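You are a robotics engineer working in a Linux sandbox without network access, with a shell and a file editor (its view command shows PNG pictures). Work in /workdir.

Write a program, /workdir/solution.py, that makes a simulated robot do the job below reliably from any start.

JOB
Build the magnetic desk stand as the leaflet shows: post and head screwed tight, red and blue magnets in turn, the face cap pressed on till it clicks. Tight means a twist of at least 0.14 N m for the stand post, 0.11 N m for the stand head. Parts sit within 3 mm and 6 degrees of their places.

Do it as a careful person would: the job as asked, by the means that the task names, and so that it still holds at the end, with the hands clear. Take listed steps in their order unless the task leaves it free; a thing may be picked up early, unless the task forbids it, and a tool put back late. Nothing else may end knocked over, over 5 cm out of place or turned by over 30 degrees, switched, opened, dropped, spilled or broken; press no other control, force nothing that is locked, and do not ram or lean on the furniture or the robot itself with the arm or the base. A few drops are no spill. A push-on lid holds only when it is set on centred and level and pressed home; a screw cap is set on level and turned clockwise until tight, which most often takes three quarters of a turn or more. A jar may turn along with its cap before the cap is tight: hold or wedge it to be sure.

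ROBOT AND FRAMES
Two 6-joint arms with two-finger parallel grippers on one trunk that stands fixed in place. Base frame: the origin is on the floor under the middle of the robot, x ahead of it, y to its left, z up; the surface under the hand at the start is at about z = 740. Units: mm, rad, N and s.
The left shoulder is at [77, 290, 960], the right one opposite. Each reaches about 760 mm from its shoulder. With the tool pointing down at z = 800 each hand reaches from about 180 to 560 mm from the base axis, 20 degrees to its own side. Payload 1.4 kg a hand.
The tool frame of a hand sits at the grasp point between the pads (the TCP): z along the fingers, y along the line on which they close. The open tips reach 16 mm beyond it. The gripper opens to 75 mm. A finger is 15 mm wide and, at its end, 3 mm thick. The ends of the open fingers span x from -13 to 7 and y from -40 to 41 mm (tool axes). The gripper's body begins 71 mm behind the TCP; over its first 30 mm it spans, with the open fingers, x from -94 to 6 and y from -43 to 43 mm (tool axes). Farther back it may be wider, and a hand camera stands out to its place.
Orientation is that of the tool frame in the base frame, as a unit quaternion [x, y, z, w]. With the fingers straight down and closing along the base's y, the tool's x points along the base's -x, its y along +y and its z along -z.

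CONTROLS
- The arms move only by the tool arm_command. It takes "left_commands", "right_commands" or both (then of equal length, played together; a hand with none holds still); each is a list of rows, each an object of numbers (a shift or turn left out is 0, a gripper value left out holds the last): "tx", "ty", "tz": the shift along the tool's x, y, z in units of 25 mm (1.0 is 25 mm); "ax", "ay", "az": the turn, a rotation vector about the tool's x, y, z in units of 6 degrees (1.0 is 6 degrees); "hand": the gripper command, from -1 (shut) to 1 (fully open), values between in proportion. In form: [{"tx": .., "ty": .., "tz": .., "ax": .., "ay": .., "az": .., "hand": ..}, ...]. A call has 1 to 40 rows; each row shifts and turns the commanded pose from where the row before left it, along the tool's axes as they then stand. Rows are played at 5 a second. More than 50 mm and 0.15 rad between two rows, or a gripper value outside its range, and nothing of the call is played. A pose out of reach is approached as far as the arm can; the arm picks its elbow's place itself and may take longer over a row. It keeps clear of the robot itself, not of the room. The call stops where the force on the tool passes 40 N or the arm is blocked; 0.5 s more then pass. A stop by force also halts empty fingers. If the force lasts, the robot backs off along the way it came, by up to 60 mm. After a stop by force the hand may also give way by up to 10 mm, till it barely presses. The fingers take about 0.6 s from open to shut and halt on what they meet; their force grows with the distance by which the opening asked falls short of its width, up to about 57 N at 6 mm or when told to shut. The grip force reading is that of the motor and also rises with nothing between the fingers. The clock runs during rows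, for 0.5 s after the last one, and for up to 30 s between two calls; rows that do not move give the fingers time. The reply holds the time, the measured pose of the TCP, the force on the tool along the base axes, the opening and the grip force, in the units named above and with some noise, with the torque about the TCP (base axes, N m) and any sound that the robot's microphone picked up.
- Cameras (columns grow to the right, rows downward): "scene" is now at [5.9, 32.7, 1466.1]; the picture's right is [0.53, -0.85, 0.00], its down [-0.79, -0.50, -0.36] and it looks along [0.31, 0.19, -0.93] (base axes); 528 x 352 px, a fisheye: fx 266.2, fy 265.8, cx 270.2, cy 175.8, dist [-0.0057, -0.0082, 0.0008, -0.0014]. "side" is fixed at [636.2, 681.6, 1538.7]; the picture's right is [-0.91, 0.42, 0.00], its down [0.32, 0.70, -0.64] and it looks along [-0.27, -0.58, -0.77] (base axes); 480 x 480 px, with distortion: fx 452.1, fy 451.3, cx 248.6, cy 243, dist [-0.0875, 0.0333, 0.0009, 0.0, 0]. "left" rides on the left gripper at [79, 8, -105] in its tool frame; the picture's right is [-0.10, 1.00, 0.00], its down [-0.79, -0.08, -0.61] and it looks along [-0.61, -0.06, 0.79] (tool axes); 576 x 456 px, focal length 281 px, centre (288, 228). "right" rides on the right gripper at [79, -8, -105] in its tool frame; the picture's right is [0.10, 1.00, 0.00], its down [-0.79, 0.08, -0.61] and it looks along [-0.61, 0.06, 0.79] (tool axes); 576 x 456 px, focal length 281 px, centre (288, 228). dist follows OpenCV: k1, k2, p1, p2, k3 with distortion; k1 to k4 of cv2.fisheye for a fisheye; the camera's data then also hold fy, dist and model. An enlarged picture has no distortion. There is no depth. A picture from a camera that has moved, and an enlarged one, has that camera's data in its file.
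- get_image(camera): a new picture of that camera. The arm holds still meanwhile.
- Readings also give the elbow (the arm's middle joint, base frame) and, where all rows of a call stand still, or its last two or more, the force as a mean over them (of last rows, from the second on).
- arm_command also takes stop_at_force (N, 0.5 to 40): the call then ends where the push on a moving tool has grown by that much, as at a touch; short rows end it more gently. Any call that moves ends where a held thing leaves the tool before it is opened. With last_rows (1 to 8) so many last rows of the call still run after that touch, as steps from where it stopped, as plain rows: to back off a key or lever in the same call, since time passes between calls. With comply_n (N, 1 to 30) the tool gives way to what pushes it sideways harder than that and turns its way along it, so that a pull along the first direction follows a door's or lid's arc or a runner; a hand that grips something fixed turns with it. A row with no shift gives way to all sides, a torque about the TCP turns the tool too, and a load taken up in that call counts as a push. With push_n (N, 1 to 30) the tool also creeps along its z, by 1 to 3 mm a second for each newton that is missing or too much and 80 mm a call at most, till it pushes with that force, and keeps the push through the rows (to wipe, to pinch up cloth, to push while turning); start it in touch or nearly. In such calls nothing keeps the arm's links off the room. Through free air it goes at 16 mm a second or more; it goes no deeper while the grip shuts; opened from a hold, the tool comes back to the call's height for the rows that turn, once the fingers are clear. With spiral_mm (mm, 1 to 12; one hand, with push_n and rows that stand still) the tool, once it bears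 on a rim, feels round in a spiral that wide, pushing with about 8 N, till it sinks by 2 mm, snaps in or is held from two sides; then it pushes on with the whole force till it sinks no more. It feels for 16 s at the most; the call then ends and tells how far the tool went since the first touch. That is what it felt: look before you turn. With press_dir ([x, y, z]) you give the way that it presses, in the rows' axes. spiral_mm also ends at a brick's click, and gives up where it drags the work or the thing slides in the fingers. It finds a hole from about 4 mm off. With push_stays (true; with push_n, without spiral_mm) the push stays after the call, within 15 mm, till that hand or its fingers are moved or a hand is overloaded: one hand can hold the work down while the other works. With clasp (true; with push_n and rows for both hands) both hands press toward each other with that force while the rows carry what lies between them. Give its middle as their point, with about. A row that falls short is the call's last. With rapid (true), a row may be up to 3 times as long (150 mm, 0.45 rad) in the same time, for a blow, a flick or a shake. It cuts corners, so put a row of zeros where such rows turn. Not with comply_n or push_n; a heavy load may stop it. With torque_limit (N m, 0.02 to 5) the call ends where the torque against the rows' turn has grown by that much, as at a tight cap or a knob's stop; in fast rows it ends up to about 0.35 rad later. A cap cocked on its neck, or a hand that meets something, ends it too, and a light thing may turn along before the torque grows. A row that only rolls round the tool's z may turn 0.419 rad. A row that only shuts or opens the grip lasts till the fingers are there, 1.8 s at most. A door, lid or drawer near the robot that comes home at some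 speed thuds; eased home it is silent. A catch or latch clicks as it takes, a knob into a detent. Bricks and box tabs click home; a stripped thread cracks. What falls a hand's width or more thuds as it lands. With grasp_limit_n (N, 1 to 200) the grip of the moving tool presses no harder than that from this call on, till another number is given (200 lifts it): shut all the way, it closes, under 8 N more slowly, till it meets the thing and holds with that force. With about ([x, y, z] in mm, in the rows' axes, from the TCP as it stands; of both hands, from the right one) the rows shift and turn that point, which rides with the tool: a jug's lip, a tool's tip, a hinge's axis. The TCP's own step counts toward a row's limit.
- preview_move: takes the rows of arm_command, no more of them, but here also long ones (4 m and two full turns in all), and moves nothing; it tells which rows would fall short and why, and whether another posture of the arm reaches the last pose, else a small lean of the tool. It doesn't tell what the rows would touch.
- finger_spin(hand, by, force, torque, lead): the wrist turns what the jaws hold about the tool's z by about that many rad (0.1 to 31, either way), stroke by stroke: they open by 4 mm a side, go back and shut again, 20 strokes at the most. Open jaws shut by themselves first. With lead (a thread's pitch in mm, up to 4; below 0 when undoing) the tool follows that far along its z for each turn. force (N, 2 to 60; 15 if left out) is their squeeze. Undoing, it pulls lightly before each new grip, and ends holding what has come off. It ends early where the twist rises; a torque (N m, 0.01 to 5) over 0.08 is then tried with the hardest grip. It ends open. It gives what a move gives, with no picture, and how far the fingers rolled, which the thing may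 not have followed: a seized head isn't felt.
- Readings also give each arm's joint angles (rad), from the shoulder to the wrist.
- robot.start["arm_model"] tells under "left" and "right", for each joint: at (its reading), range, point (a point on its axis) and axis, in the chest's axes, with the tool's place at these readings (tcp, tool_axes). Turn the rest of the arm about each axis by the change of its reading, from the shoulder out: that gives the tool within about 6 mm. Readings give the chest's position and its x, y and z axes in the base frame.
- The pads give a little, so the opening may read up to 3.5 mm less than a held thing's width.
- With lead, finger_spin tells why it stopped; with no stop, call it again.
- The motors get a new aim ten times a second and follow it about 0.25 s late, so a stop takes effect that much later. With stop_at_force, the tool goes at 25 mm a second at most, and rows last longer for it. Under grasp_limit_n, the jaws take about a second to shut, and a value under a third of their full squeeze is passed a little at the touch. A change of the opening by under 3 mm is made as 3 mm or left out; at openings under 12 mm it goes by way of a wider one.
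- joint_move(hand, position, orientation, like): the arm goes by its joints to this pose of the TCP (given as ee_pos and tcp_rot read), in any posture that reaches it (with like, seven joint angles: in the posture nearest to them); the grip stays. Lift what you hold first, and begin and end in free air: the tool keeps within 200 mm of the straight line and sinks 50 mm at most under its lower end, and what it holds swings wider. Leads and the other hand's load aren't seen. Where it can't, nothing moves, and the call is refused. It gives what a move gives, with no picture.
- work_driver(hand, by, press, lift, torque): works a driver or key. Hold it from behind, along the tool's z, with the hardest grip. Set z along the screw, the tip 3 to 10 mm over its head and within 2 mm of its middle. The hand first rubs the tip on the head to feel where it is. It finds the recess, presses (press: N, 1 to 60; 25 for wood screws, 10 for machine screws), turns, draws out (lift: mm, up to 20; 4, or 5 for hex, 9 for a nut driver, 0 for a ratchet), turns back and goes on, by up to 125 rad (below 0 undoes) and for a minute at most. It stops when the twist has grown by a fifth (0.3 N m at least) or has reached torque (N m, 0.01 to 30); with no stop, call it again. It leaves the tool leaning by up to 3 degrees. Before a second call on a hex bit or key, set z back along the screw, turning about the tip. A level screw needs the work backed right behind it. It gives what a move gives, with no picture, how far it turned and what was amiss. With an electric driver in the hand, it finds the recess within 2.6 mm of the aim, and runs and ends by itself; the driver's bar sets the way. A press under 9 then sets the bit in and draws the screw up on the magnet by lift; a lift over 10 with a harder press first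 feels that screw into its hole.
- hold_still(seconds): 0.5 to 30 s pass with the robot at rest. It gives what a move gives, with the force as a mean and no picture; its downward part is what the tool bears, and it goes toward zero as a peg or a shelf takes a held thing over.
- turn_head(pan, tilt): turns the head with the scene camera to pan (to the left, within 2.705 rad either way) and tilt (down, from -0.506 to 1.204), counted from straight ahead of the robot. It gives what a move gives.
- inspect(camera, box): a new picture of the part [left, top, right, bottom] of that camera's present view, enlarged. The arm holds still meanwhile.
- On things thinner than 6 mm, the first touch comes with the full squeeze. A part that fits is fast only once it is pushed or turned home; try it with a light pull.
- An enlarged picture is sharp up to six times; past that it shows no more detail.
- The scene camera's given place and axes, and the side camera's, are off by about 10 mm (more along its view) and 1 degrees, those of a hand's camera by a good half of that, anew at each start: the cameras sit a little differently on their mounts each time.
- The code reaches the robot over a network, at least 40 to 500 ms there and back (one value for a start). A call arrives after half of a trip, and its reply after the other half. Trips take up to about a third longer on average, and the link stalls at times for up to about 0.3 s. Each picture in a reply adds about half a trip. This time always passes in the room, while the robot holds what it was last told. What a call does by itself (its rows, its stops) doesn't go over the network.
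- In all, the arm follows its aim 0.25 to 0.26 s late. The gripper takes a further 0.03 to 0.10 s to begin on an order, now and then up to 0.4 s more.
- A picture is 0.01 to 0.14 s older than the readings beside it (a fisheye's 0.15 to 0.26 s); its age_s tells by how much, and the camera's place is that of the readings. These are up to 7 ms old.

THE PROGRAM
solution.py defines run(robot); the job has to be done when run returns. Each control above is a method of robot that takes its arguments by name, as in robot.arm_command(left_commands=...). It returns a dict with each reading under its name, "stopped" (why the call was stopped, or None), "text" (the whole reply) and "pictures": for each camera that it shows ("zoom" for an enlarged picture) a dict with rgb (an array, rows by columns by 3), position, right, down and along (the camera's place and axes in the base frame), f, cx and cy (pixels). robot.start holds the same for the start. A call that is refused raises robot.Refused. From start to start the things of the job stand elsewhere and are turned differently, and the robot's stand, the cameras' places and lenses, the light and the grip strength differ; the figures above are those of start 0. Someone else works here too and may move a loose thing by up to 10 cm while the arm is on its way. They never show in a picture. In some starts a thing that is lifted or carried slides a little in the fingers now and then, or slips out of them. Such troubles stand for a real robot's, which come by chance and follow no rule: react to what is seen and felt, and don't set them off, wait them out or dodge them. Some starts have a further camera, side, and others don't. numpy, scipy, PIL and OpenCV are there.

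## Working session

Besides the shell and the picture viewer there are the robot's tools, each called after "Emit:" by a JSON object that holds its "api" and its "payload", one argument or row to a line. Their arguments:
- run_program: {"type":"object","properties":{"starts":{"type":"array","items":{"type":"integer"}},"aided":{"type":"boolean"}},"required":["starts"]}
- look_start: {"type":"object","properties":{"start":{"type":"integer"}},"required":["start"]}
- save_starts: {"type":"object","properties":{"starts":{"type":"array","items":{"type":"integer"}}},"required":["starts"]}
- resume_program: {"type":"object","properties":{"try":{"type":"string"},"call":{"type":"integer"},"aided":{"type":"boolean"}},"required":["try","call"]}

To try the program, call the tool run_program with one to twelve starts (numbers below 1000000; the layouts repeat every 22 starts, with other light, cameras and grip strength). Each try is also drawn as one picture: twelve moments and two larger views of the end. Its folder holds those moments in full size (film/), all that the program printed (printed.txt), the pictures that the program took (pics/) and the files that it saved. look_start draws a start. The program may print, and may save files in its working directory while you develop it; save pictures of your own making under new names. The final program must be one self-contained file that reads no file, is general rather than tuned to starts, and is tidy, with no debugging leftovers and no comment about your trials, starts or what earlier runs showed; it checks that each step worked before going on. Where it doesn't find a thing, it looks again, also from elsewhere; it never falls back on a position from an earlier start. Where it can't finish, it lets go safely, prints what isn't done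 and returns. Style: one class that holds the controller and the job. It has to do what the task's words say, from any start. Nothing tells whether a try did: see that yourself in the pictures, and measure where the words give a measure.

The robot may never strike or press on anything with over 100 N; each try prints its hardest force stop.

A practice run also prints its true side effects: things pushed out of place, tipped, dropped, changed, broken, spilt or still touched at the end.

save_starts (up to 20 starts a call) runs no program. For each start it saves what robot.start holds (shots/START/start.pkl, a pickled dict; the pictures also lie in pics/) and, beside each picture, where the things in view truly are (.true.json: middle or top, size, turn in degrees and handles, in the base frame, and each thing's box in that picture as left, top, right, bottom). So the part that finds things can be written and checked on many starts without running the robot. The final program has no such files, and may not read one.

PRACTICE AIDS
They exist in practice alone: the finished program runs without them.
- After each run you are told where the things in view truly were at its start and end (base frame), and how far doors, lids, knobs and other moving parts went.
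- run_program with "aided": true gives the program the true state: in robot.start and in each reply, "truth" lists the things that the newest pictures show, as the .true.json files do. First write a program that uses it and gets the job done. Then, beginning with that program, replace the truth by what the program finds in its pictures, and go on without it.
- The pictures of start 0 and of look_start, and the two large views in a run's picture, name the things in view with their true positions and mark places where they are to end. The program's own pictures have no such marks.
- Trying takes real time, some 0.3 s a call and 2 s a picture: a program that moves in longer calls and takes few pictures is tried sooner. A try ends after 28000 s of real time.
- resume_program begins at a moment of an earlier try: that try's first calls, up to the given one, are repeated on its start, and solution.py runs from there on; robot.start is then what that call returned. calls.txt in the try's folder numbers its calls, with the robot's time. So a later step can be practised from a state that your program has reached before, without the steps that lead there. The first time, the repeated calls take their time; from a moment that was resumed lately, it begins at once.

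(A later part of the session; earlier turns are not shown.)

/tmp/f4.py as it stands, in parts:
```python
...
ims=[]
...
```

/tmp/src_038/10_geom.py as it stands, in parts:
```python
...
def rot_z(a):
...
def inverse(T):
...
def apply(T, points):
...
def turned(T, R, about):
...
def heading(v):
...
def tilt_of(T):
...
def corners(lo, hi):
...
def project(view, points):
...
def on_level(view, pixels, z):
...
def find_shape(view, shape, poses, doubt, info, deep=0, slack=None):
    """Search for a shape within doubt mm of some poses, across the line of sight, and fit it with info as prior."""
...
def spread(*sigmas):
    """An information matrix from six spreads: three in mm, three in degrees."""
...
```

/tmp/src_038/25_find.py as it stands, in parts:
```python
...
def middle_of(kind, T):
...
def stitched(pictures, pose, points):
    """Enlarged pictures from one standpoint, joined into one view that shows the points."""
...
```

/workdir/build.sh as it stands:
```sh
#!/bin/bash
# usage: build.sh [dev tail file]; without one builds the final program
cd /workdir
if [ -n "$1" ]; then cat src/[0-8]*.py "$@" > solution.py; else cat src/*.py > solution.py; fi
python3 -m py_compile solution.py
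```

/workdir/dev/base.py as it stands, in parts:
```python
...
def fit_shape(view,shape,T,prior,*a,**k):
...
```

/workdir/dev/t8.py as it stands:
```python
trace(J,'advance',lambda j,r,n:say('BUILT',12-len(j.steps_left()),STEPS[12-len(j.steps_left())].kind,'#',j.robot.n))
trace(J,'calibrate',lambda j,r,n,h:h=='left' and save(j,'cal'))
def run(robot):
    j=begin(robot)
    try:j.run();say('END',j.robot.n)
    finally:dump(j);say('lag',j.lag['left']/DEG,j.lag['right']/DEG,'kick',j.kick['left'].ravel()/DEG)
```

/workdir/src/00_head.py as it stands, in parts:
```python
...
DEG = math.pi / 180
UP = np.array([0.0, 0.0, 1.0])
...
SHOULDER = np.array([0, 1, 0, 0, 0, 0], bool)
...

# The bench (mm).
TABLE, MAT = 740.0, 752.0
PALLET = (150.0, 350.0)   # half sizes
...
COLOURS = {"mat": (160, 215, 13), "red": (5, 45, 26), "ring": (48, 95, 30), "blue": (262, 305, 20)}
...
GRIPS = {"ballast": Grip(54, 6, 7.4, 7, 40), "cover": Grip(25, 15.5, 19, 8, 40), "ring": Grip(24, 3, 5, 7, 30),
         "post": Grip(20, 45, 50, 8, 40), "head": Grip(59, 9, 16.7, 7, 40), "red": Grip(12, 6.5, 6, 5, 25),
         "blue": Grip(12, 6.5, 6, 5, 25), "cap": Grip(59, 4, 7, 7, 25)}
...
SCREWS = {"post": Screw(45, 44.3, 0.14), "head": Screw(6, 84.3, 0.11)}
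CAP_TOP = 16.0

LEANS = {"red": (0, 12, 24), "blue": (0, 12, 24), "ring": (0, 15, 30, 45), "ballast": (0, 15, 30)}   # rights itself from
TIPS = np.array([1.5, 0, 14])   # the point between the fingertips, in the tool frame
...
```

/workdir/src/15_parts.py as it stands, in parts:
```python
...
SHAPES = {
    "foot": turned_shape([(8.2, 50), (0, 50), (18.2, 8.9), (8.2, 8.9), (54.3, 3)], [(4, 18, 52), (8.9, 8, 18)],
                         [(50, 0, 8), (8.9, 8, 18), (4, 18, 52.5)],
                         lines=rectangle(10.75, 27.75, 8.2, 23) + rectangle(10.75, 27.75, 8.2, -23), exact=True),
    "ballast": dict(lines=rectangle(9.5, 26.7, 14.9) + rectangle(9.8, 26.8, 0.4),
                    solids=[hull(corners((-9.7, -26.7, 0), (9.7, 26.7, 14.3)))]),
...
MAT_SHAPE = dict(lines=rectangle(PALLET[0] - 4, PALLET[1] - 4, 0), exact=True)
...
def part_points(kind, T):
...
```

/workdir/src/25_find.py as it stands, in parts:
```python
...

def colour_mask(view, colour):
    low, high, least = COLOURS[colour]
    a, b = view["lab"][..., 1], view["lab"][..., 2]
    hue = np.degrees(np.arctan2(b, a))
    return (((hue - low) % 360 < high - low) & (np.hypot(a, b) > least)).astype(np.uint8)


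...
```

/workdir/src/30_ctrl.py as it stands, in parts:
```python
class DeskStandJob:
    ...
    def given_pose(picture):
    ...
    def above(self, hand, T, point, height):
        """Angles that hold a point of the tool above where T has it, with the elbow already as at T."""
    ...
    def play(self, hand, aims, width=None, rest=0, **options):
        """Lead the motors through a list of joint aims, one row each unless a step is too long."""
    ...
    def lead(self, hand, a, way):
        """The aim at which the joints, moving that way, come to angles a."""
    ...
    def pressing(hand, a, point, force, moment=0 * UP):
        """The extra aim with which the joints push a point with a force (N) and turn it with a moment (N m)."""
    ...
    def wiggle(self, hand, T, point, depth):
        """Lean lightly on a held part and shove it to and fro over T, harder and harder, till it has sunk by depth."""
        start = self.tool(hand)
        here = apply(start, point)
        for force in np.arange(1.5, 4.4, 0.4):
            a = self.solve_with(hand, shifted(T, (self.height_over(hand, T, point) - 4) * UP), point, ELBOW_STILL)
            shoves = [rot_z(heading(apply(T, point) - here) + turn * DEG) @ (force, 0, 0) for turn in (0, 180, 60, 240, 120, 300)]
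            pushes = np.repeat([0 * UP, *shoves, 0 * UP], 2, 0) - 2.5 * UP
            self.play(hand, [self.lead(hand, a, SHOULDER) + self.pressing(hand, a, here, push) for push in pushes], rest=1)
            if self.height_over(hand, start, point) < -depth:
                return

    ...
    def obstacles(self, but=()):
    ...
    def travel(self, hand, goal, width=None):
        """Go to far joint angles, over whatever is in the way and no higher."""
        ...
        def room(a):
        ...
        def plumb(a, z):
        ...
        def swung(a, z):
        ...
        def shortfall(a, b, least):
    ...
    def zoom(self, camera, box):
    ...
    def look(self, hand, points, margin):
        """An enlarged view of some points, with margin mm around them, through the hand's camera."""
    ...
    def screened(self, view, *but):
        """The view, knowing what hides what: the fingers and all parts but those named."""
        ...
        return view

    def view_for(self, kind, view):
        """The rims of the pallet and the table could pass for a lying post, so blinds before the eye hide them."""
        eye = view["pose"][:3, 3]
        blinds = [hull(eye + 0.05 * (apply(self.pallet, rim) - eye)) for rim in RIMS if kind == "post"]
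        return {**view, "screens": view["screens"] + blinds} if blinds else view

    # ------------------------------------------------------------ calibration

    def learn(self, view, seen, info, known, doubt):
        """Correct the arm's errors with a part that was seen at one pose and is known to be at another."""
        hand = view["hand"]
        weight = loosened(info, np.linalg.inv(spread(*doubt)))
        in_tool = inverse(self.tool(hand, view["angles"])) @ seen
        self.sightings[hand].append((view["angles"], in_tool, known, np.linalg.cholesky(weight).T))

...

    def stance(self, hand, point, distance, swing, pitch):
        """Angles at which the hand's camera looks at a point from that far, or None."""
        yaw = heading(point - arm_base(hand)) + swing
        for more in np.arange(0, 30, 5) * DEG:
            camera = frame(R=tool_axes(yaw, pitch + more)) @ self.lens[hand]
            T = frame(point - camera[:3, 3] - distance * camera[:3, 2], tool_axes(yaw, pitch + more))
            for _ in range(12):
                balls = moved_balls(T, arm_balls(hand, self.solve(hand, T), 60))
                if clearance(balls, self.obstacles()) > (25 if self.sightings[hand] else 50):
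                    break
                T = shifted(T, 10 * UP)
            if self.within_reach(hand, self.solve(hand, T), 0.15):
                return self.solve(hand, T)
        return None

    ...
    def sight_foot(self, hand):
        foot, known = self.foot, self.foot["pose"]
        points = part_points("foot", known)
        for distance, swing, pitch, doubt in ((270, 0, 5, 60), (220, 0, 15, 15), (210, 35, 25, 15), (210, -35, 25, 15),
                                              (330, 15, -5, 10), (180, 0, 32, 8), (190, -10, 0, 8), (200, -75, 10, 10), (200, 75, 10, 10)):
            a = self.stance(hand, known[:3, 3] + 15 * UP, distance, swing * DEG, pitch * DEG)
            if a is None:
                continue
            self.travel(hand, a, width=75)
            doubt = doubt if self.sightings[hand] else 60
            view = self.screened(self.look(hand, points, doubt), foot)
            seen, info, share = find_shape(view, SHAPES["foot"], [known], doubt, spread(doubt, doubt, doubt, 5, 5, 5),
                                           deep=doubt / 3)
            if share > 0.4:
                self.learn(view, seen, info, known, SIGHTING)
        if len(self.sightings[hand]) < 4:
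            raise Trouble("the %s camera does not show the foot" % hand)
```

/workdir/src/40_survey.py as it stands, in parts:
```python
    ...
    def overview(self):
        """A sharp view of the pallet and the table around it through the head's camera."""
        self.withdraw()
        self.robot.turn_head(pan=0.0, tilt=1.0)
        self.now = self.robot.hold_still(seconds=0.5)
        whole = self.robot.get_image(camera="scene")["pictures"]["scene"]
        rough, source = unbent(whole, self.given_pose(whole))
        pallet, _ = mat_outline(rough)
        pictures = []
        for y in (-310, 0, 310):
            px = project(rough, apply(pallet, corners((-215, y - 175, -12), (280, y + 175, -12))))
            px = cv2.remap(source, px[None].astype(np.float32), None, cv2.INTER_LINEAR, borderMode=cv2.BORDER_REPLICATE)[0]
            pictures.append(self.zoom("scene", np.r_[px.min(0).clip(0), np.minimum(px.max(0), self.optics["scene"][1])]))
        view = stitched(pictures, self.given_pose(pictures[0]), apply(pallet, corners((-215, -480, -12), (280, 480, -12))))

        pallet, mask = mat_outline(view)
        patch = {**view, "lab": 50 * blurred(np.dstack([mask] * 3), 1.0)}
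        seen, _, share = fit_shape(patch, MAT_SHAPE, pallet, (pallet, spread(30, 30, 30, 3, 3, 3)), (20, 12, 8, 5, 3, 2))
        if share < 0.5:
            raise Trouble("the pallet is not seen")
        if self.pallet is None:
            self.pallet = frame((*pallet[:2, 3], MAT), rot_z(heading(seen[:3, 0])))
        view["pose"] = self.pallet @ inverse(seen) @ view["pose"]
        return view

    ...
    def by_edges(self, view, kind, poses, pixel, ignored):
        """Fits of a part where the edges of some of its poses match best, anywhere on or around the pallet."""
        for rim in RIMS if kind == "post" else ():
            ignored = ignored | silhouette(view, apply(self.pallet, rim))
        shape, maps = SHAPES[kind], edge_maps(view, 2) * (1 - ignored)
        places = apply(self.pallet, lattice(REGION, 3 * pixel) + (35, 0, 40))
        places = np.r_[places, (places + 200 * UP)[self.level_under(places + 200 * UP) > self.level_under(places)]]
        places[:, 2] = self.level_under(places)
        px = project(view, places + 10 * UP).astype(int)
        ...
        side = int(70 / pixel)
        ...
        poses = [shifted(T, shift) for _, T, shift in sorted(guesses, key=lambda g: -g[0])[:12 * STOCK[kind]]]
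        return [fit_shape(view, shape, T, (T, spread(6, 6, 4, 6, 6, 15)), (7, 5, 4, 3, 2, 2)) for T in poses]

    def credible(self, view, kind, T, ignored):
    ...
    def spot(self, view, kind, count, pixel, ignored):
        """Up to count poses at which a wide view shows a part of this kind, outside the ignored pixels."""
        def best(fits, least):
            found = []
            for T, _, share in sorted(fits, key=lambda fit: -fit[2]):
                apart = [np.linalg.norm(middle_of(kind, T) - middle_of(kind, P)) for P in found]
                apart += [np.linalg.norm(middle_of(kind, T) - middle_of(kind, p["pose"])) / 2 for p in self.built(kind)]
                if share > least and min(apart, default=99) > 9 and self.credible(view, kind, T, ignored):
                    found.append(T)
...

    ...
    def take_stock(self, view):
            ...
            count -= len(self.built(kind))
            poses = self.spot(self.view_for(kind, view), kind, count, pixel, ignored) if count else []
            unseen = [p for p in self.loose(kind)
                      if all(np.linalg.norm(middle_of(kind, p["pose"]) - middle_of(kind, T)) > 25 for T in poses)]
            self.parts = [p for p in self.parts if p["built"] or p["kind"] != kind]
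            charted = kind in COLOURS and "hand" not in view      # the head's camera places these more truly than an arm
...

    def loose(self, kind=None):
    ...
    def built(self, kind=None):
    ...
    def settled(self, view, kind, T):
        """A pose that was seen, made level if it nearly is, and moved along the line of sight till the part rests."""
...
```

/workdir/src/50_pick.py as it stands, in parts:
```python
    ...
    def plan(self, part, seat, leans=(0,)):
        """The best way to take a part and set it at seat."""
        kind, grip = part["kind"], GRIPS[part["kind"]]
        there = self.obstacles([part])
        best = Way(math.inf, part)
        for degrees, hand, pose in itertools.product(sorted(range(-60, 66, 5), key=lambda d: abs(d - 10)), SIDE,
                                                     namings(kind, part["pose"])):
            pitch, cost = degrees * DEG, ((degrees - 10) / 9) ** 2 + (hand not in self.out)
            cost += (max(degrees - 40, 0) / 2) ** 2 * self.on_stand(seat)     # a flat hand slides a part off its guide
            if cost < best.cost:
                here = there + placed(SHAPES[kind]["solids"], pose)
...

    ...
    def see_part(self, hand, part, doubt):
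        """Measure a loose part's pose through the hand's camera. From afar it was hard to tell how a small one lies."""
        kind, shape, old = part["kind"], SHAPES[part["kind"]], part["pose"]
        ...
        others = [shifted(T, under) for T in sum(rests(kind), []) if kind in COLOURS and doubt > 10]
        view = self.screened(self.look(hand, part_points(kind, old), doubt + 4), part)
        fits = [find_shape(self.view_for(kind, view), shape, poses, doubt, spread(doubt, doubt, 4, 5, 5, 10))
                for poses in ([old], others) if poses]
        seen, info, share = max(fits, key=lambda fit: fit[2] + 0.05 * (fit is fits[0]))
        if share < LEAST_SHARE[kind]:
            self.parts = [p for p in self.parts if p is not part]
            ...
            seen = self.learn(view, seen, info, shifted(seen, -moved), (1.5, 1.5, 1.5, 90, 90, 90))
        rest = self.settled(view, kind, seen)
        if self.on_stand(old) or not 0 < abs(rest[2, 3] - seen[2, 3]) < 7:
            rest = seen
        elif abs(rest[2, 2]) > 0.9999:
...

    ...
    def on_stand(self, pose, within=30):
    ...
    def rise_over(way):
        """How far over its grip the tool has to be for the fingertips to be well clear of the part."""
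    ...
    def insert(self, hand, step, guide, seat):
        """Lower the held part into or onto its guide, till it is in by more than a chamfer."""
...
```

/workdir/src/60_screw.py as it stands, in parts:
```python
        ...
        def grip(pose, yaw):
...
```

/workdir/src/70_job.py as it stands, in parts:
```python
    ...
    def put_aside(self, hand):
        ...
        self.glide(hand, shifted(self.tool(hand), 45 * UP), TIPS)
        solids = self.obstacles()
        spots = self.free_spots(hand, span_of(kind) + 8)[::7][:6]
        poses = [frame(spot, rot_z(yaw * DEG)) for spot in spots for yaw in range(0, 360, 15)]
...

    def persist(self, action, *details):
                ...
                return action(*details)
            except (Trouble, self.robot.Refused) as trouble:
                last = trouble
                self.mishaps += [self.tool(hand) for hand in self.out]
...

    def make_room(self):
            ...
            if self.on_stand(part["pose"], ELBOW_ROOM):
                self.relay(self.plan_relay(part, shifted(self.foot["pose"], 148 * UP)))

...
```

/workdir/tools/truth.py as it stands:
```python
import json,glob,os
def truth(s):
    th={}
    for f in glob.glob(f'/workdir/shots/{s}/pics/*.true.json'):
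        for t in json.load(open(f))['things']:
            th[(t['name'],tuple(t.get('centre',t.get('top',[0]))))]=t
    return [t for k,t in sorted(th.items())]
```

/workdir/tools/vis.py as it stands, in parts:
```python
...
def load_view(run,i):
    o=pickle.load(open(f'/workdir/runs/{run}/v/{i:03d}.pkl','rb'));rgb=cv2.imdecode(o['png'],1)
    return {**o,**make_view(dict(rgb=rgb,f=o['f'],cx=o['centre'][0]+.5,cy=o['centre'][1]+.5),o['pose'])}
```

View /workdir/v/m.png

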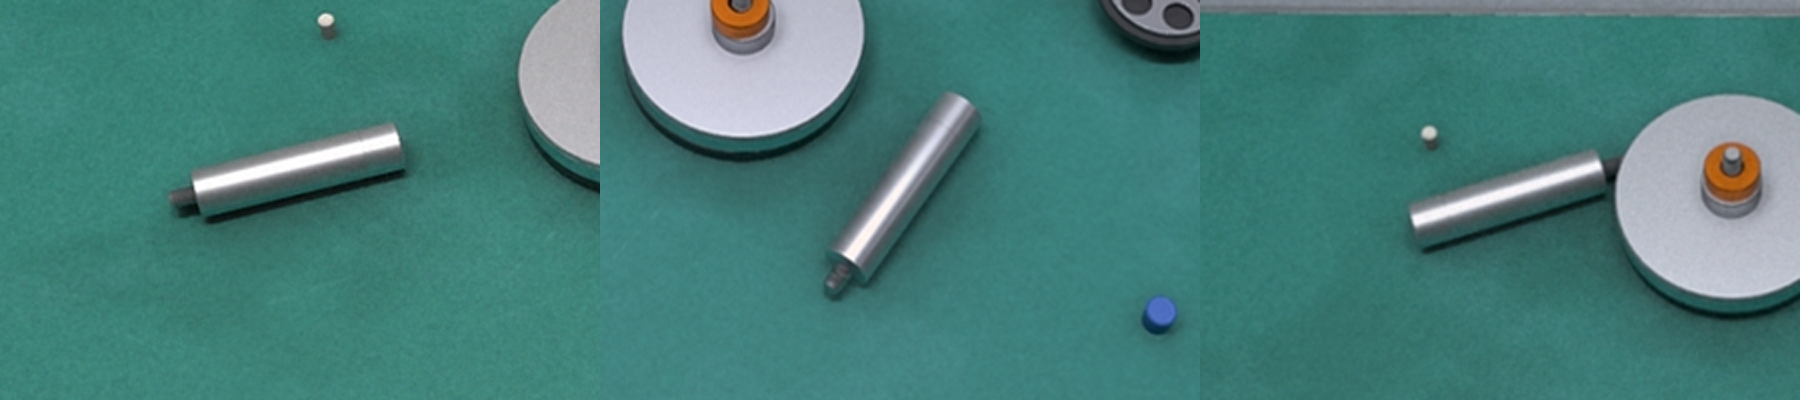

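```bash
cd /workdir && sed -i "s/rgb=cv2.imdecode(o\['png'\],1)/rgb=cv2.imdecode(o['png'],1);o.pop('slack',0)/" tools/vis.py && python3 /tmp/f4.py
```

```text
49:56 0.42 ends 0.31  flipped 0.38 0.23
49:57 0.36 ends 0.32  flipped 0.32 0.21
56:52 0.78 ends 0.73  flipped 0.67 0.42
56:53 0.79 ends 0.75  flipped 0.43 0.34
56:54 0.65 ends 0.63  flipped 0.48 0.43
56:55 0.66 ends 0.61  flipped 0.73 0.78
59:59 0.73 ends 0.61  flipped 0.70 0.41
59:60 0.73 ends 0.64  flipped 0.78 0.70
59:63 0.39 ends 0.19  flipped 0.36 0.26
59:64 0.55 ends 0.57  flipped 0.62 0.72
59:65 0.52 ends 0.55  flipped 0.55 0.72
59:66 0.58 ends 0.56  flipped 0.66 0.76
55:63 0.60 ends 0.67  flipped 0.55 0.65
55:64 0.72 ends 0.73  flipped 0.38 0.54
59:74 0.32 ends 0.14  flipped 0.30 0.13
59:75 0.47 ends 0.30  flipped 0.31 0.25
34:53 0.32 ends 0.16  flipped 0.33 0.20
34:54 0.45 ends 0.41  flipped 0.42 0.28
34:55 0.41 ends 0.24  flipped 0.37 0.19
34:56 0.38 ends 0.21  flipped 0.32 0.12
34:59 0.33 ends 0.17  flipped 0.32 0.14
34:60 0.42 ends 0.30  flipped 0.42 0.22
34:61 0.35 ends 0.15  flipped 0.35 0.15
34:62 0.50 ends 0.40  flipped 0.48 0.33
```

View /workdir/v/m.png

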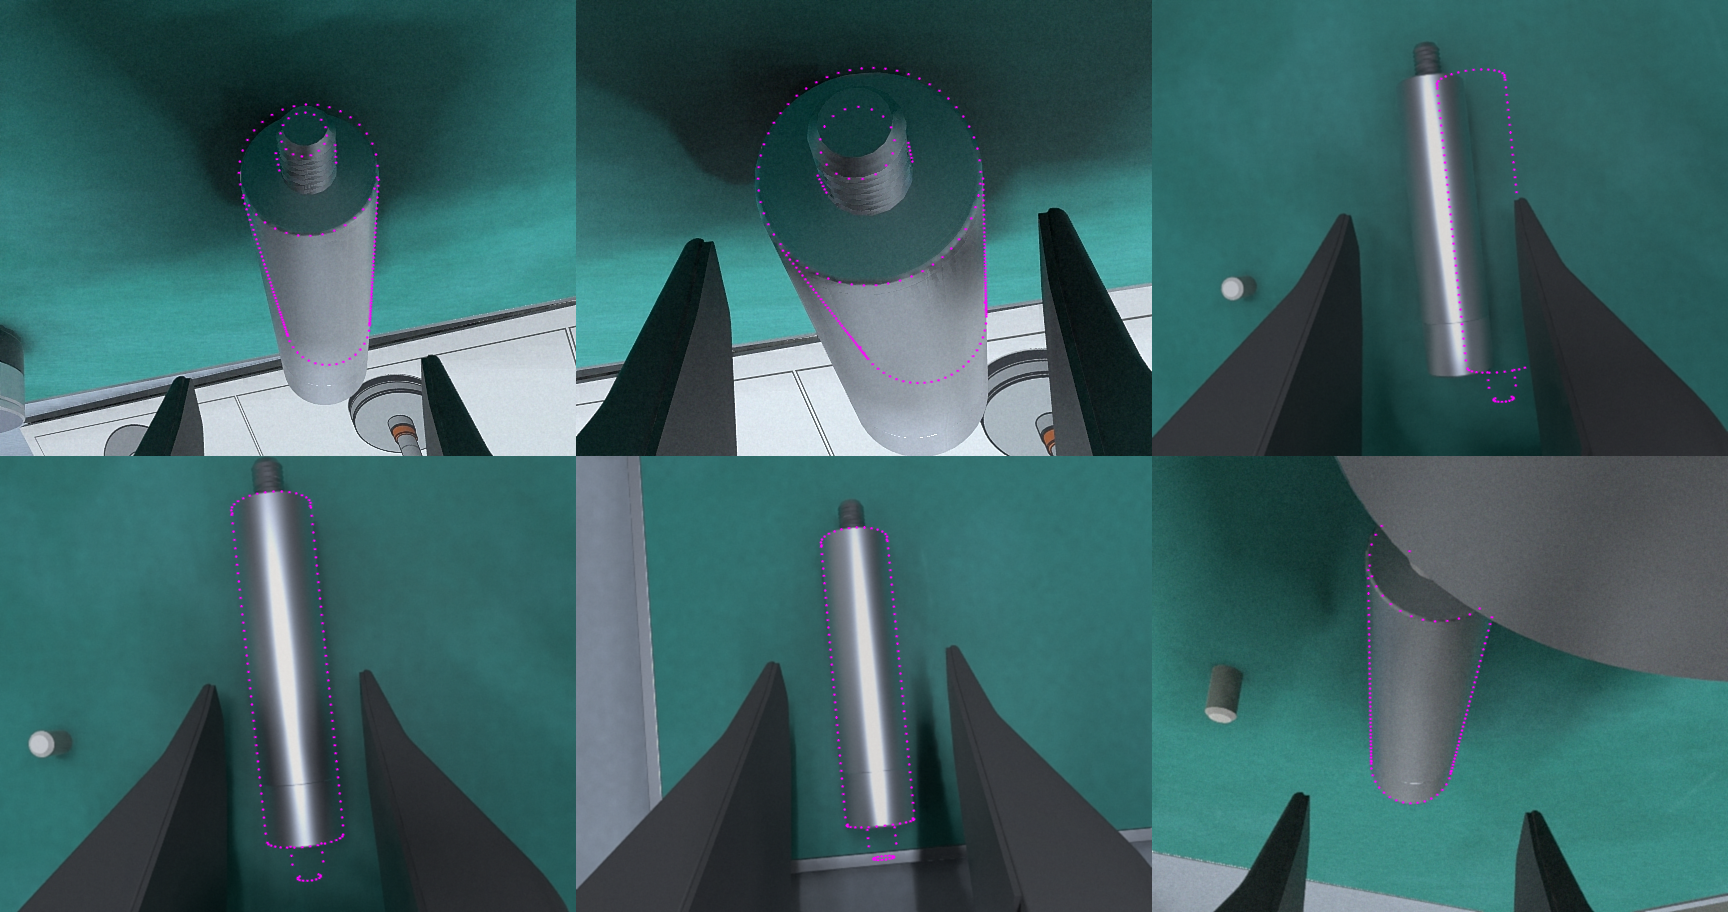

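```bash
cd /workdir && cat tools/ed.py && python3 - <<'EOF'
import sys;sys.path.insert(0,'tools')
def sub(p,old,new):
    s=open('src/'+p).read();assert s.count(old)==1,(p,old,s.count(old));open('src/'+p,'w').write(s.replace(old,new))
sub('50_pick.py',"""            cost += (max(degrees - 40, 0) / 2) ** 2 * self.on_stand(seat)     # a flat hand slides a part off its guide
""","")
s=open('src/30_ctrl.py').read();a=s.index("    def view_for(");b=s.index("    # ------------------------------------------------------------ calibration")
open('src/30_ctrl.py','w').write(s[:a]+s[b:])
sub('40_survey.py',"self.spot(self.view_for(kind, view), kind,","self.spot(view, kind,")
sub('40_survey.py',"""        return [fit_shape(view, shape, T, (T, spread(6, 6, 4, 6, 6, 15)), (7, 5, 4, 3, 2, 2)) for T in poses]
""","""        fits = [fit_shape(view, shape, T, (T, spread(6, 6, 4, 6, 6, 15)), (7, 5, 4, 3, 2, 2)) for T in poses]
        return [rated(view, kind, fit) for fit in fits]
""")
sub('15_parts.py',"BERTH = ","POST_ENDS = {**SHAPES[\"post\"], \"walls\": SHAPES[\"post\"][\"walls\"][1:]}\nBERTH = ")
sub('25_find.py','''def colour_mask(''','''def rated(view, kind, fit):
    """Any long edge could pass for the side of a lying post, so its ends count for half of how well it fits."""
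    T, info, share = fit
    if kind == "post" and tilt_of(T) > 60 * DEG:
        share = math.sqrt(share * fit_shape(view, POST_ENDS, T, (T, spread(*[0.5] * 6)), (4, 3, 2))[2])
    return T, info, share


def colour_mask(''')
sub('50_pick.py','''        view = self.screened(self.look(hand, part_points(kind, old), doubt + 4), part)
        fits = [find_shape(self.view_for(kind, view), shape, poses, doubt, spread(doubt, doubt, 4, 5, 5, 10))
                for poses in ([old], others) if poses]
''','''        if kind == "post" and tilt_of(old) > 60 * DEG and doubt > 10:
            others = [turned(old, rot_z(math.pi), apply(old, 42 * UP))]
        view = self.screened(self.look(hand, part_points(kind, old), doubt + 4), part)
        fits = [rated(view, kind, find_shape(view, shape, poses, doubt, spread(doubt, doubt, 4, 5, 5, 10)))
                for poses in ([old], others) if poses]
''')
sub('50_pick.py',"From afar it was hard to tell how a small one lies.","From afar it was hard to tell how it lies.")
sub('50_pick.py',"key=lambda fit: fit[2] + 0.05 * (fit is fits[0]))\n        if share < LEAST","key=lambda fit: fit[2] + 0.05 * (fit is fits[0] and kind in COLOURS))\n        if share < LEAST")
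EOF
./build.sh dev/base.py dev/t8.py && python3 tools/restock.py post 040_start34:52:4 040_start59:73:4 040_start59:58:4 040_start59:62:4 040_start56:51:4 040_start55:62:4 040_start49:55:4 040_start44:61:4; grep -n view_for -r src dev tools
```

```text
def sub(path,old,new):
    s=open(path).read()
    assert s.count(old)==1,(path,s.count(old),old)
    open(path,'w').write(s.replace(old,new))
def between(path,a,b,new):
    s=open(path).read()
    i=s.index(a);j=s.index(b,i) if b else len(s)
    open(path,'w').write(s[:i]+new+s[j:])
040_start34:52:4 post(514, 165)t90 9 8s
040_start59:73:4 post(358, -46)t89 9 8s
040_start59:58:4 post(401, 185)t89 9 8s
040_start59:62:4 post(403, 189)t90 9 8s
040_start56:51:4 post(631, 129)t89 9 6s
040_start55:62:4 post(403, 80)t89 9 4s
040_start49:55:4 post(421, 186)t89 9 6s
040_start44:61:4 post(539, 184) 9 2s
```

```bash
cd /workdir && ./build.sh && awk 'length>120{print FILENAME":"FNR": "length}' src/*.py | tr '\n' ' '; python3 - <<'EOF'
import ast,re,collections
s=open('solution.py').read();t=ast.parse(s)
names=collections.Counter(re.findall(r'[A-Za-z_]\w*',s))
for n in ast.walk(t):
    if isinstance(n,ast.FunctionDef):
        if names[n.name]<2:print('unused def',n.name)
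        src=ast.get_source_segment(s,n);loc=collections.Counter(re.findall(r'[A-Za-z_]\w*',src))
        for a in n.args.args:
            if loc[a.arg]<2 :print('unused arg',n.name,a.arg)
        for m in ast.walk(n):
            if isinstance(m,ast.Name) and isinstance(m.ctx,ast.Store) and loc[m.id]<2 and m.id!='_':print('unused local',n.name,m.id)
for n in t.body:
    if isinstance(n,ast.Assign):
        for m in ast.walk(n):
            if isinstance(m,ast.Name) and isinstance(m.ctx,ast.Store) and names[m.id]<2:print('unused const',m.id)
    if isinstance(n,(ast.Import,ast.ImportFrom)):
        for a in n.names:
            if names[a.asname or a.name]<2:print('unused import',a.name)
EOF
awk 'length>120{print FILENAME":"FNR": "$0}' src/*.py
```

```text
src/00_head.py:72: 121 src/25_find.py:21: 121 src/30_ctrl.py:16: 125 src/30_ctrl.py:100: 121 src/30_ctrl.py:207: 130 src/30_ctrl.py:209: 123 src/30_ctrl.py:254: 124 src/30_ctrl.py:313: 124 src/30_ctrl.py:382: 139 src/40_survey.py:27: 123 src/40_survey.py:28: 121 src/40_survey.py:29: 123 src/40_survey.py:33: 121 src/40_survey.py:91: 123 src/40_survey.py:115: 125 src/40_survey.py:129: 121 src/40_survey.py:130: 124 src/50_pick.py:128: 122 src/50_pick.py:155: 128 src/50_pick.py:158: 121 src/50_pick.py:185: 136 src/50_pick.py:230: 125 src/50_pick.py:325: 125 src/50_pick.py:331: 130 src/60_screw.py:137: 124 src/70_job.py:23: 123 unused def __init__
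src/00_head.py:72: LEANS = {"red": (0, 12, 24), "blue": (0, 12, 24), "ring": (0, 15, 30, 45), "ballast": (0, 15, 30)}   # rights itself from
src/25_find.py:21:     askew = {"foot": (0, 0), "ballast": (18, 180, 90), "post": (48, 360, 90), "cover": (8, 360, 14), "cap": (8, 360, 16)}
src/30_ctrl.py:16:         self.optics = {name: (p["f"], np.array(p["rgb"].shape[1::-1], float)) for name, p in robot.start["pictures"].items()}
src/30_ctrl.py:100:                 if np.linalg.norm(steps[:, :3], axis=1).max() < 45 and np.linalg.norm(steps[:, 3:], axis=1).max() < 0.14:
src/30_ctrl.py:207:             shoves = [rot_z(heading(apply(T, point) - here) + turn * DEG) @ (force, 0, 0) for turn in (0, 180, 60, 240, 120, 300)]
src/30_ctrl.py:209:             self.play(hand, [self.lead(hand, a, SHOULDER) + self.pressing(hand, a, here, push) for push in pushes], rest=1)
src/30_ctrl.py:254:             return min(((shortfall(a, b, min(room(a) - 2, 12)), b) for b in (swung(a, z), plumb(a, z))), key=lambda c: c[0])
src/30_ctrl.py:313:             out = [W @ offset(known, true_pose(hand, a, y * ARM_SPREAD) @ rel) for a, rel, known, W in self.sightings[hand]]
src/30_ctrl.py:382:                                               (330, 15, -5, 10), (180, 0, 32, 8), (190, -10, 0, 8), (200, -75, 10, 10), (200, 75, 10, 10)):
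src/40_survey.py:27:             px = cv2.remap(source, px[None].astype(np.float32), None, cv2.INTER_LINEAR, borderMode=cv2.BORDER_REPLICATE)[0]
src/40_survey.py:28:             pictures.append(self.zoom("scene", np.r_[px.min(0).clip(0), np.minimum(px.max(0), self.optics["scene"][1])]))
src/40_survey.py:29:         view = stitched(pictures, self.given_pose(pictures[0]), apply(pallet, corners((-215, -480, -12), (280, 480, -12))))
src/40_survey.py:33:         seen, _, share = fit_shape(patch, MAT_SHAPE, pallet, (pallet, spread(30, 30, 30, 3, 3, 3)), (20, 12, 8, 5, 3, 2))
src/40_survey.py:91:         misses = [p for p in self.misses if p["kind"] == kind and np.linalg.norm(middle_of(kind, p["pose"]) - middle) < 15]
src/40_survey.py:115:         pixel = np.linalg.norm(on_level(view, np.array(view["lab"].shape[1::-1]) / 2, MAT) - view["pose"][:3, 3]) / view["f"]
src/40_survey.py:129:             charted = kind in COLOURS and "hand" not in view      # the head's camera places these more truly than an arm
src/40_survey.py:130:             found = [{"kind": kind, "pose": self.settled(view, kind, T), "built": False, "charted": charted} for T in poses]
src/50_pick.py:128:             rest = fit_shape(self.screened(view, part), shape, seen, (rest, spread(9, 9, 0.6, 0.3, 0.3, 9)), (4, 3, 2))[0]
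src/50_pick.py:155:         self.travel(hand, self.above(hand, way.pose @ way.hold, TIPS, self.rise_over(way)), max(grip.width + 2 * grip.play, 40))
src/50_pick.py:158:                 self.awkwardness(hand, part["pose"] @ way.hold, grip.width + 2 * grip.play, self.obstacles()) < math.inf)
src/50_pick.py:185:         across = grasp[:3, 1] * np.sign(grasp[1, 1]) if kind == "ballast" else np.cross(grasp[:3, 2], np.cross((0, 1, 0), grasp[:3, 2]))
src/50_pick.py:230:             for part in sorted(self.loose(step.kind), key=lambda p: np.linalg.norm(p["pose"][:3, 3] - guide["pose"][:3, 3])):
src/50_pick.py:325:         fits = [fit_shape(self.screened(view, part), shape, T, (T, spread(1, 1, 1.5, 2, 2, 5)), (7, 5, 3, 2)) for T in poses]
src/50_pick.py:331:         return share > 0.35 and np.linalg.norm(miss - 0.7 * ray * (miss @ ray)) < within and tilt_of(inverse(at) @ seen) < 5 * DEG
src/60_screw.py:137:                 self.play(hand, [self.lead(hand, a, SHOULDER) + self.pressing(hand, a, apply(T, TIPS), -push * UP)], rest=3)
src/70_job.py:23:         goal = min(poses, key=lambda T: self.awkwardness(hand, T @ inverse(part["grasp"]), GRIPS[kind].width + 12, solids))
```

```bash
cd /workdir && cp -r src /tmp/src_041pre && python3 - <<'EOF'
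import sys;sys.path.insert(0,'tools')
from ed import sub
H,F,C,S,P,W,J=['src/'+n+'.py' for n in('00_head','25_find','30_ctrl','40_survey','50_pick','60_screw','70_job')]
sub(H,'''LEANS = {"red": (0, 12, 24), "blue": (0, 12, 24), "ring": (0, 15, 30, 45), "ballast": (0, 15, 30)}   # rights itself from
''','''# The leans (degrees) from which a part that is let go rights itself.
LEANS = {"red": (0, 12, 24), "blue": (0, 12, 24), "ring": (0, 15, 30, 45), "ballast": (0, 15, 30)}
''')
sub(H,"CAP_TOP = 16.0\n","CAP_TOP = 16.0          # over the cap's rim\nPOCKET_HEIGHT = 148.0   # of the head's pockets over the mat, once the stand is screwed together\n")
sub(J,"148 * UP","POCKET_HEIGHT * UP")
sub(H,'''
# The bench (mm).''','''
# From where a hand's camera looks at the foot to calibrate its arm: distance, swing, pitch, and how far it searches.
STANCES = ((270, 0, 5, 60), (220, 0, 15, 15), (210, 35, 25, 15), (210, -35, 25, 15), (330, 15, -5, 10),
           (180, 0, 32, 8), (190, -10, 0, 8), (200, -75, 10, 10), (200, 75, 10, 10))

# The bench (mm).''')
sub(C,'''in ((270, 0, 5, 60), (220, 0, 15, 15), (210, 35, 25, 15), (210, -35, 25, 15),
                                              (330, 15, -5, 10), (180, 0, 32, 8), (190, -10, 0, 8), (200, -75, 10, 10), (200, 75, 10, 10)):''','in STANCES:')
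sub(F,'''    askew = {"foot": (0, 0), "ballast": (18, 180, 90), "post": (48, 360, 90), "cover": (8, 360, 14), "cap": (8, 360, 16)}''',
'''    askew = {"foot": (0, 0), "ballast": (18, 180, 90), "post": (48, 360, 90), "cover": (8, 360, 14),
             "cap": (8, 360, 16)}''')
sub(C,'''float)) for name, p in robot.start["pictures"].items()}''','''float))
                       for name, p in robot.start["pictures"].items()}''')
sub(C,'''                if np.linalg.norm(steps[:, :3], axis=1).max() < 45 and np.linalg.norm(steps[:, 3:], axis=1).max() < 0.14:''',
'''                if np.all(np.linalg.norm(steps.reshape(-1, 2, 3), axis=2) < (45, 0.14)):''')
sub(C,'''            shoves = [rot_z(heading(apply(T, point) - here) + turn * DEG) @ (force, 0, 0) for turn in (0, 180, 60, 240, 120, 300)]
            pushes = np.repeat([0 * UP, *shoves, 0 * UP], 2, 0) - 2.5 * UP
            self.play(hand, [self.lead(hand, a, SHOULDER) + self.pressing(hand, a, here, push) for push in pushes], rest=1)
''','''            shoves = [rot_z(toward + turn * DEG) @ (force, 0, 0) for turn in (0, 180, 60, 240, 120, 300)]
            pushes, aim = np.repeat([0 * UP, *shoves, 0 * UP], 2, 0) - 2.5 * UP, self.lead(hand, a, SHOULDER)
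            self.play(hand, [aim + self.pressing(hand, a, here, push) for push in pushes], rest=1)
''')
sub(C,'''        here = apply(start, point)
        for force''','''        here = apply(start, point)
        toward = heading(apply(T, point) - here)
        for force''')
sub(C,'''            return min(((shortfall(a, b, min(room(a) - 2, 12)), b) for b in (swung(a, z), plumb(a, z))), key=lambda c: c[0])
''','''            climbs = [(shortfall(a, b, min(room(a) - 2, 12)), b) for b in (swung(a, z), plumb(a, z))]
            return min(climbs, key=lambda c: c[0])
''')
sub(C,'''@ rel) for a, rel, known, W in self.sightings[hand]]''','''@ rel)
                   for a, rel, known, W in self.sightings[hand]]''')
sub(S,'''            px = project(rough, apply(pallet, corners((-215, y - 175, -12), (280, y + 175, -12))))
            px = cv2.remap(source, px[None].astype(np.float32), None, cv2.INTER_LINEAR, borderMode=cv2.BORDER_REPLICATE)[0]
            pictures.append(self.zoom("scene", np.r_[px.min(0).clip(0), np.minimum(px.max(0), self.optics["scene"][1])]))
        view = stitched(pictures, self.given_pose(pictures[0]), apply(pallet, corners((-215, -480, -12), (280, 480, -12))))
''','''            px = project(rough, apply(pallet, corners((-215, y - 175, -12), (280, y + 175, -12)))).astype(np.float32)
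            px = cv2.remap(source, px[None], None, cv2.INTER_LINEAR, borderMode=cv2.BORDER_REPLICATE)[0]
            px = px.clip(0, self.optics["scene"][1])
            pictures.append(self.zoom("scene", np.r_[px.min(0), px.max(0)]))
        region = apply(pallet, corners((-215, -480, -12), (280, 480, -12)))
        view = stitched(pictures, self.given_pose(pictures[0]), region)
''')
sub(S,'''        seen, _, share = fit_shape(patch, MAT_SHAPE, pallet, (pallet, spread(30, 30, 30, 3, 3, 3)), (20, 12, 8, 5, 3, 2))
''','''        prior = pallet, spread(30, 30, 30, 3, 3, 3)
        seen, _, share = fit_shape(patch, MAT_SHAPE, pallet, prior, (20, 12, 8, 5, 3, 2))
''')
sub(S,'''        misses = [p for p in self.misses if p["kind"] == kind and np.linalg.norm(middle_of(kind, p["pose"]) - middle) < 15]
        return near and not ignored[tuple(px)] and shown > 0.45 * whole and len(misses) < 2
''','''        misses = sum(distance(kind, T, p["pose"]) < 15 for p in self.misses if p["kind"] == kind)
        return near and not ignored[tuple(px)] and shown > 0.45 * whole and misses < 2
''')
sub(F,'''def rated(''','''def distance(kind, A, B):
    return np.linalg.norm(middle_of(kind, A) - middle_of(kind, B))


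def rated(''')
sub(S,'''                apart = [np.linalg.norm(middle_of(kind, T) - middle_of(kind, P)) for P in found]
                apart += [np.linalg.norm(middle_of(kind, T) - middle_of(kind, p["pose"])) / 2 for p in self.built(kind)]
''','''                apart = [distance(kind, T, P) for P in found]
                apart += [distance(kind, T, p["pose"]) / 2 for p in self.built(kind)]
''')
sub(S,'''            unseen = [p for p in self.loose(kind)
                      if all(np.linalg.norm(middle_of(kind, p["pose"]) - middle_of(kind, T)) > 25 for T in poses)]
''','''            unseen = [p for p in self.loose(kind) if all(distance(kind, T, p["pose"]) > 25 for T in poses)]
''')
sub(S,'''        pixel = np.linalg.norm(on_level(view, np.array(view["lab"].shape[1::-1]) / 2, MAT) - view["pose"][:3, 3]) / view["f"]
''','''        middle = on_level(view, np.array(view["lab"].shape[1::-1]) / 2, MAT)
        pixel = np.linalg.norm(middle - view["pose"][:3, 3]) / view["f"]
''')
sub(S,'''            charted = kind in COLOURS and "hand" not in view      # the head's camera places these more truly than an arm
            found = [{"kind": kind, "pose": self.settled(view, kind, T), "built": False, "charted": charted} for T in poses]
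''','''            charted = kind in COLOURS and "hand" not in view    # the head's camera places these more truly than an arm
            found = [dict(kind=kind, pose=self.settled(view, kind, T), built=False, charted=charted) for T in poses]
''')
sub(P,'''            rest = self.settled(view, kind, seen)
            rest = fit_shape(self.screened(view, part), shape, seen, (rest, spread(9, 9, 0.6, 0.3, 0.3, 9)), (4, 3, 2))[0]
''','''            prior = self.settled(view, kind, seen), spread(9, 9, 0.6, 0.3, 0.3, 9)
            rest = fit_shape(self.screened(view, part), shape, seen, prior, (4, 3, 2))[0]
''')
sub(P,'''        kind, grip = part["kind"], GRIPS[part["kind"]]
        part["pose"] = way.pose
        self.travel(hand, self.above(hand, way.pose @ way.hold, TIPS, self.rise_over(way)), max(grip.width + 2 * grip.play, 40))
''','''        width = GRIPS[part["kind"]].width + 2 * GRIPS[part["kind"]].play
        part["pose"] = way.pose
        self.travel(hand, self.above(hand, way.pose @ way.hold, TIPS, self.rise_over(way)), max(width, 40))
''')
sub(P,'''@ way.hold, grip.width + 2 * grip.play, self.obstacles()) < math.inf)''','''@ way.hold, width, self.obstacles()) < math.inf)''')
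sub(P,'''        across = grasp[:3, 1] * np.sign(grasp[1, 1]) if kind == "ballast" else np.cross(grasp[:3, 2], np.cross((0, 1, 0), grasp[:3, 2]))
''','''        if kind == "ballast":       # the pads have centred the part and turned it square to them
            across = grasp[:3, 1] * np.sign(grasp[1, 1])
        else:
            across = np.cross(grasp[:3, 2], np.cross((0, 1, 0), grasp[:3, 2]))
''')
sub(P,'''key=lambda p: np.linalg.norm(p["pose"][:3, 3] - guide["pose"][:3, 3])):''','''key=lambda p: distance(step.kind, p["pose"], guide["pose"])):''')
sub(P,'''        fits = [fit_shape(self.screened(view, part), shape, T, (T, spread(1, 1, 1.5, 2, 2, 5)), (7, 5, 3, 2)) for T in poses]
''','''        self.screened(view, part)
        fits = [fit_shape(view, shape, T, (T, spread(1, 1, 1.5, 2, 2, 5)), (7, 5, 3, 2)) for T in poses]
''')
sub(P,'''        return share > 0.35 and np.linalg.norm(miss - 0.7 * ray * (miss @ ray)) < within and tilt_of(inverse(at) @ seen) < 5 * DEG
''','''        miss -= 0.7 * ray * (miss @ ray)
        return share > 0.35 and np.linalg.norm(miss) < within and tilt_of(inverse(at) @ seen) < 5 * DEG
''')
sub(W,'''                self.play(hand, [self.lead(hand, a, SHOULDER) + self.pressing(hand, a, apply(T, TIPS), -push * UP)], rest=3)
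''','''                aim = self.lead(hand, a, SHOULDER) + self.pressing(hand, a, apply(T, TIPS), -push * UP)
                self.play(hand, [aim], rest=3)
''')
sub(J,'''        solids = self.obstacles()
''','''        solids, width = self.obstacles(), GRIPS[kind].width + 12
''')
sub(J,'GRIPS[kind].width + 12, solids))','width, solids))')
sub(C,'def stance(self, hand, point, distance, swing, pitch):','def stance(self, hand, point, far, swing, pitch):')
sub(C,'camera[:3, 3] - distance * camera','camera[:3, 3] - far * camera')
sub(C,'for distance, swing, pitch, doubt in','for far, swing, pitch, doubt in')
sub(C,'15 * UP, distance, swing','15 * UP, far, swing')
EOF
grep -n "distance" src/*.py | cut -c1-110; awk 'length>120{print FILENAME":"FNR": "$0}' src/*.py; ./build.sh dev/base.py dev/t8.py && python3 tools/restock.py . 040_start34:52:4 040_start44:1:0
```

```text
src/00_head.py:44:# From where a hand's camera looks at the foot to calibrate its arm: distance, swing, pitch,
src/25_find.py:30:def distance(kind, A, B):
src/25_find.py:108:        share = cv2.warpAffine(cv2.distanceTransform(inside, cv2.DIST_C, 3), warp, size)[..
src/40_survey.py:94:        misses = sum(distance(kind, T, p["pose"]) < 15 for p in self.misses if p["kind"] =
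src/40_survey.py:102:                apart = [distance(kind, T, P) for P in found]
src/40_survey.py:103:                apart += [distance(kind, T, p["pose"]) / 2 for p in self.built(kind)]
src/40_survey.py:130:            unseen = [p for p in self.loose(kind) if all(distance(kind, T, p["pose"]) > 2
src/50_pick.py:233:            for part in sorted(self.loose(step.kind), key=lambda p: distance(step.kind, p["
src/50_pick.py:291:        for aside in (0, -0.8, 0.6):      # the camera judges distance least well
040_start34:52:4 head(569, -165) cap(696, -238)t16 post(514, 165)t90 red(489, -244) red(474, -212) red(394, -159) blue(425, -208) blue(429, -245) blue(366, 34)t90 9 7s
040_start44:1:0 foot(503, 49) cover(555, 372) head(564, -95) cap(591, -244) ballast(368, 185) ballast(433, 184) post(539, 184) ring(390, 316) red(631, 62) red(432, -68) red(420, -216) blue(458, -108) blue(319, -104) blue(360, -215) 14 7s
```

```bash
cd /workdir && python3 - <<'EOF'
import sys;sys.path.insert(0,'tools')
from ed import sub
sub('src/70_job.py','''            except (Trouble, self.robot.Refused) as trouble:
                last = trouble''','''            except (Trouble, self.robot.Refused, np.linalg.LinAlgError) as trouble:
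                last = trouble''')
EOF
./build.sh dev/base.py dev/t8.py; df -h /workdir | tail -1; du -sh runs
```

```text
/dev/vda        252G  6.4G   75G   8% /
4.9G	runs
```

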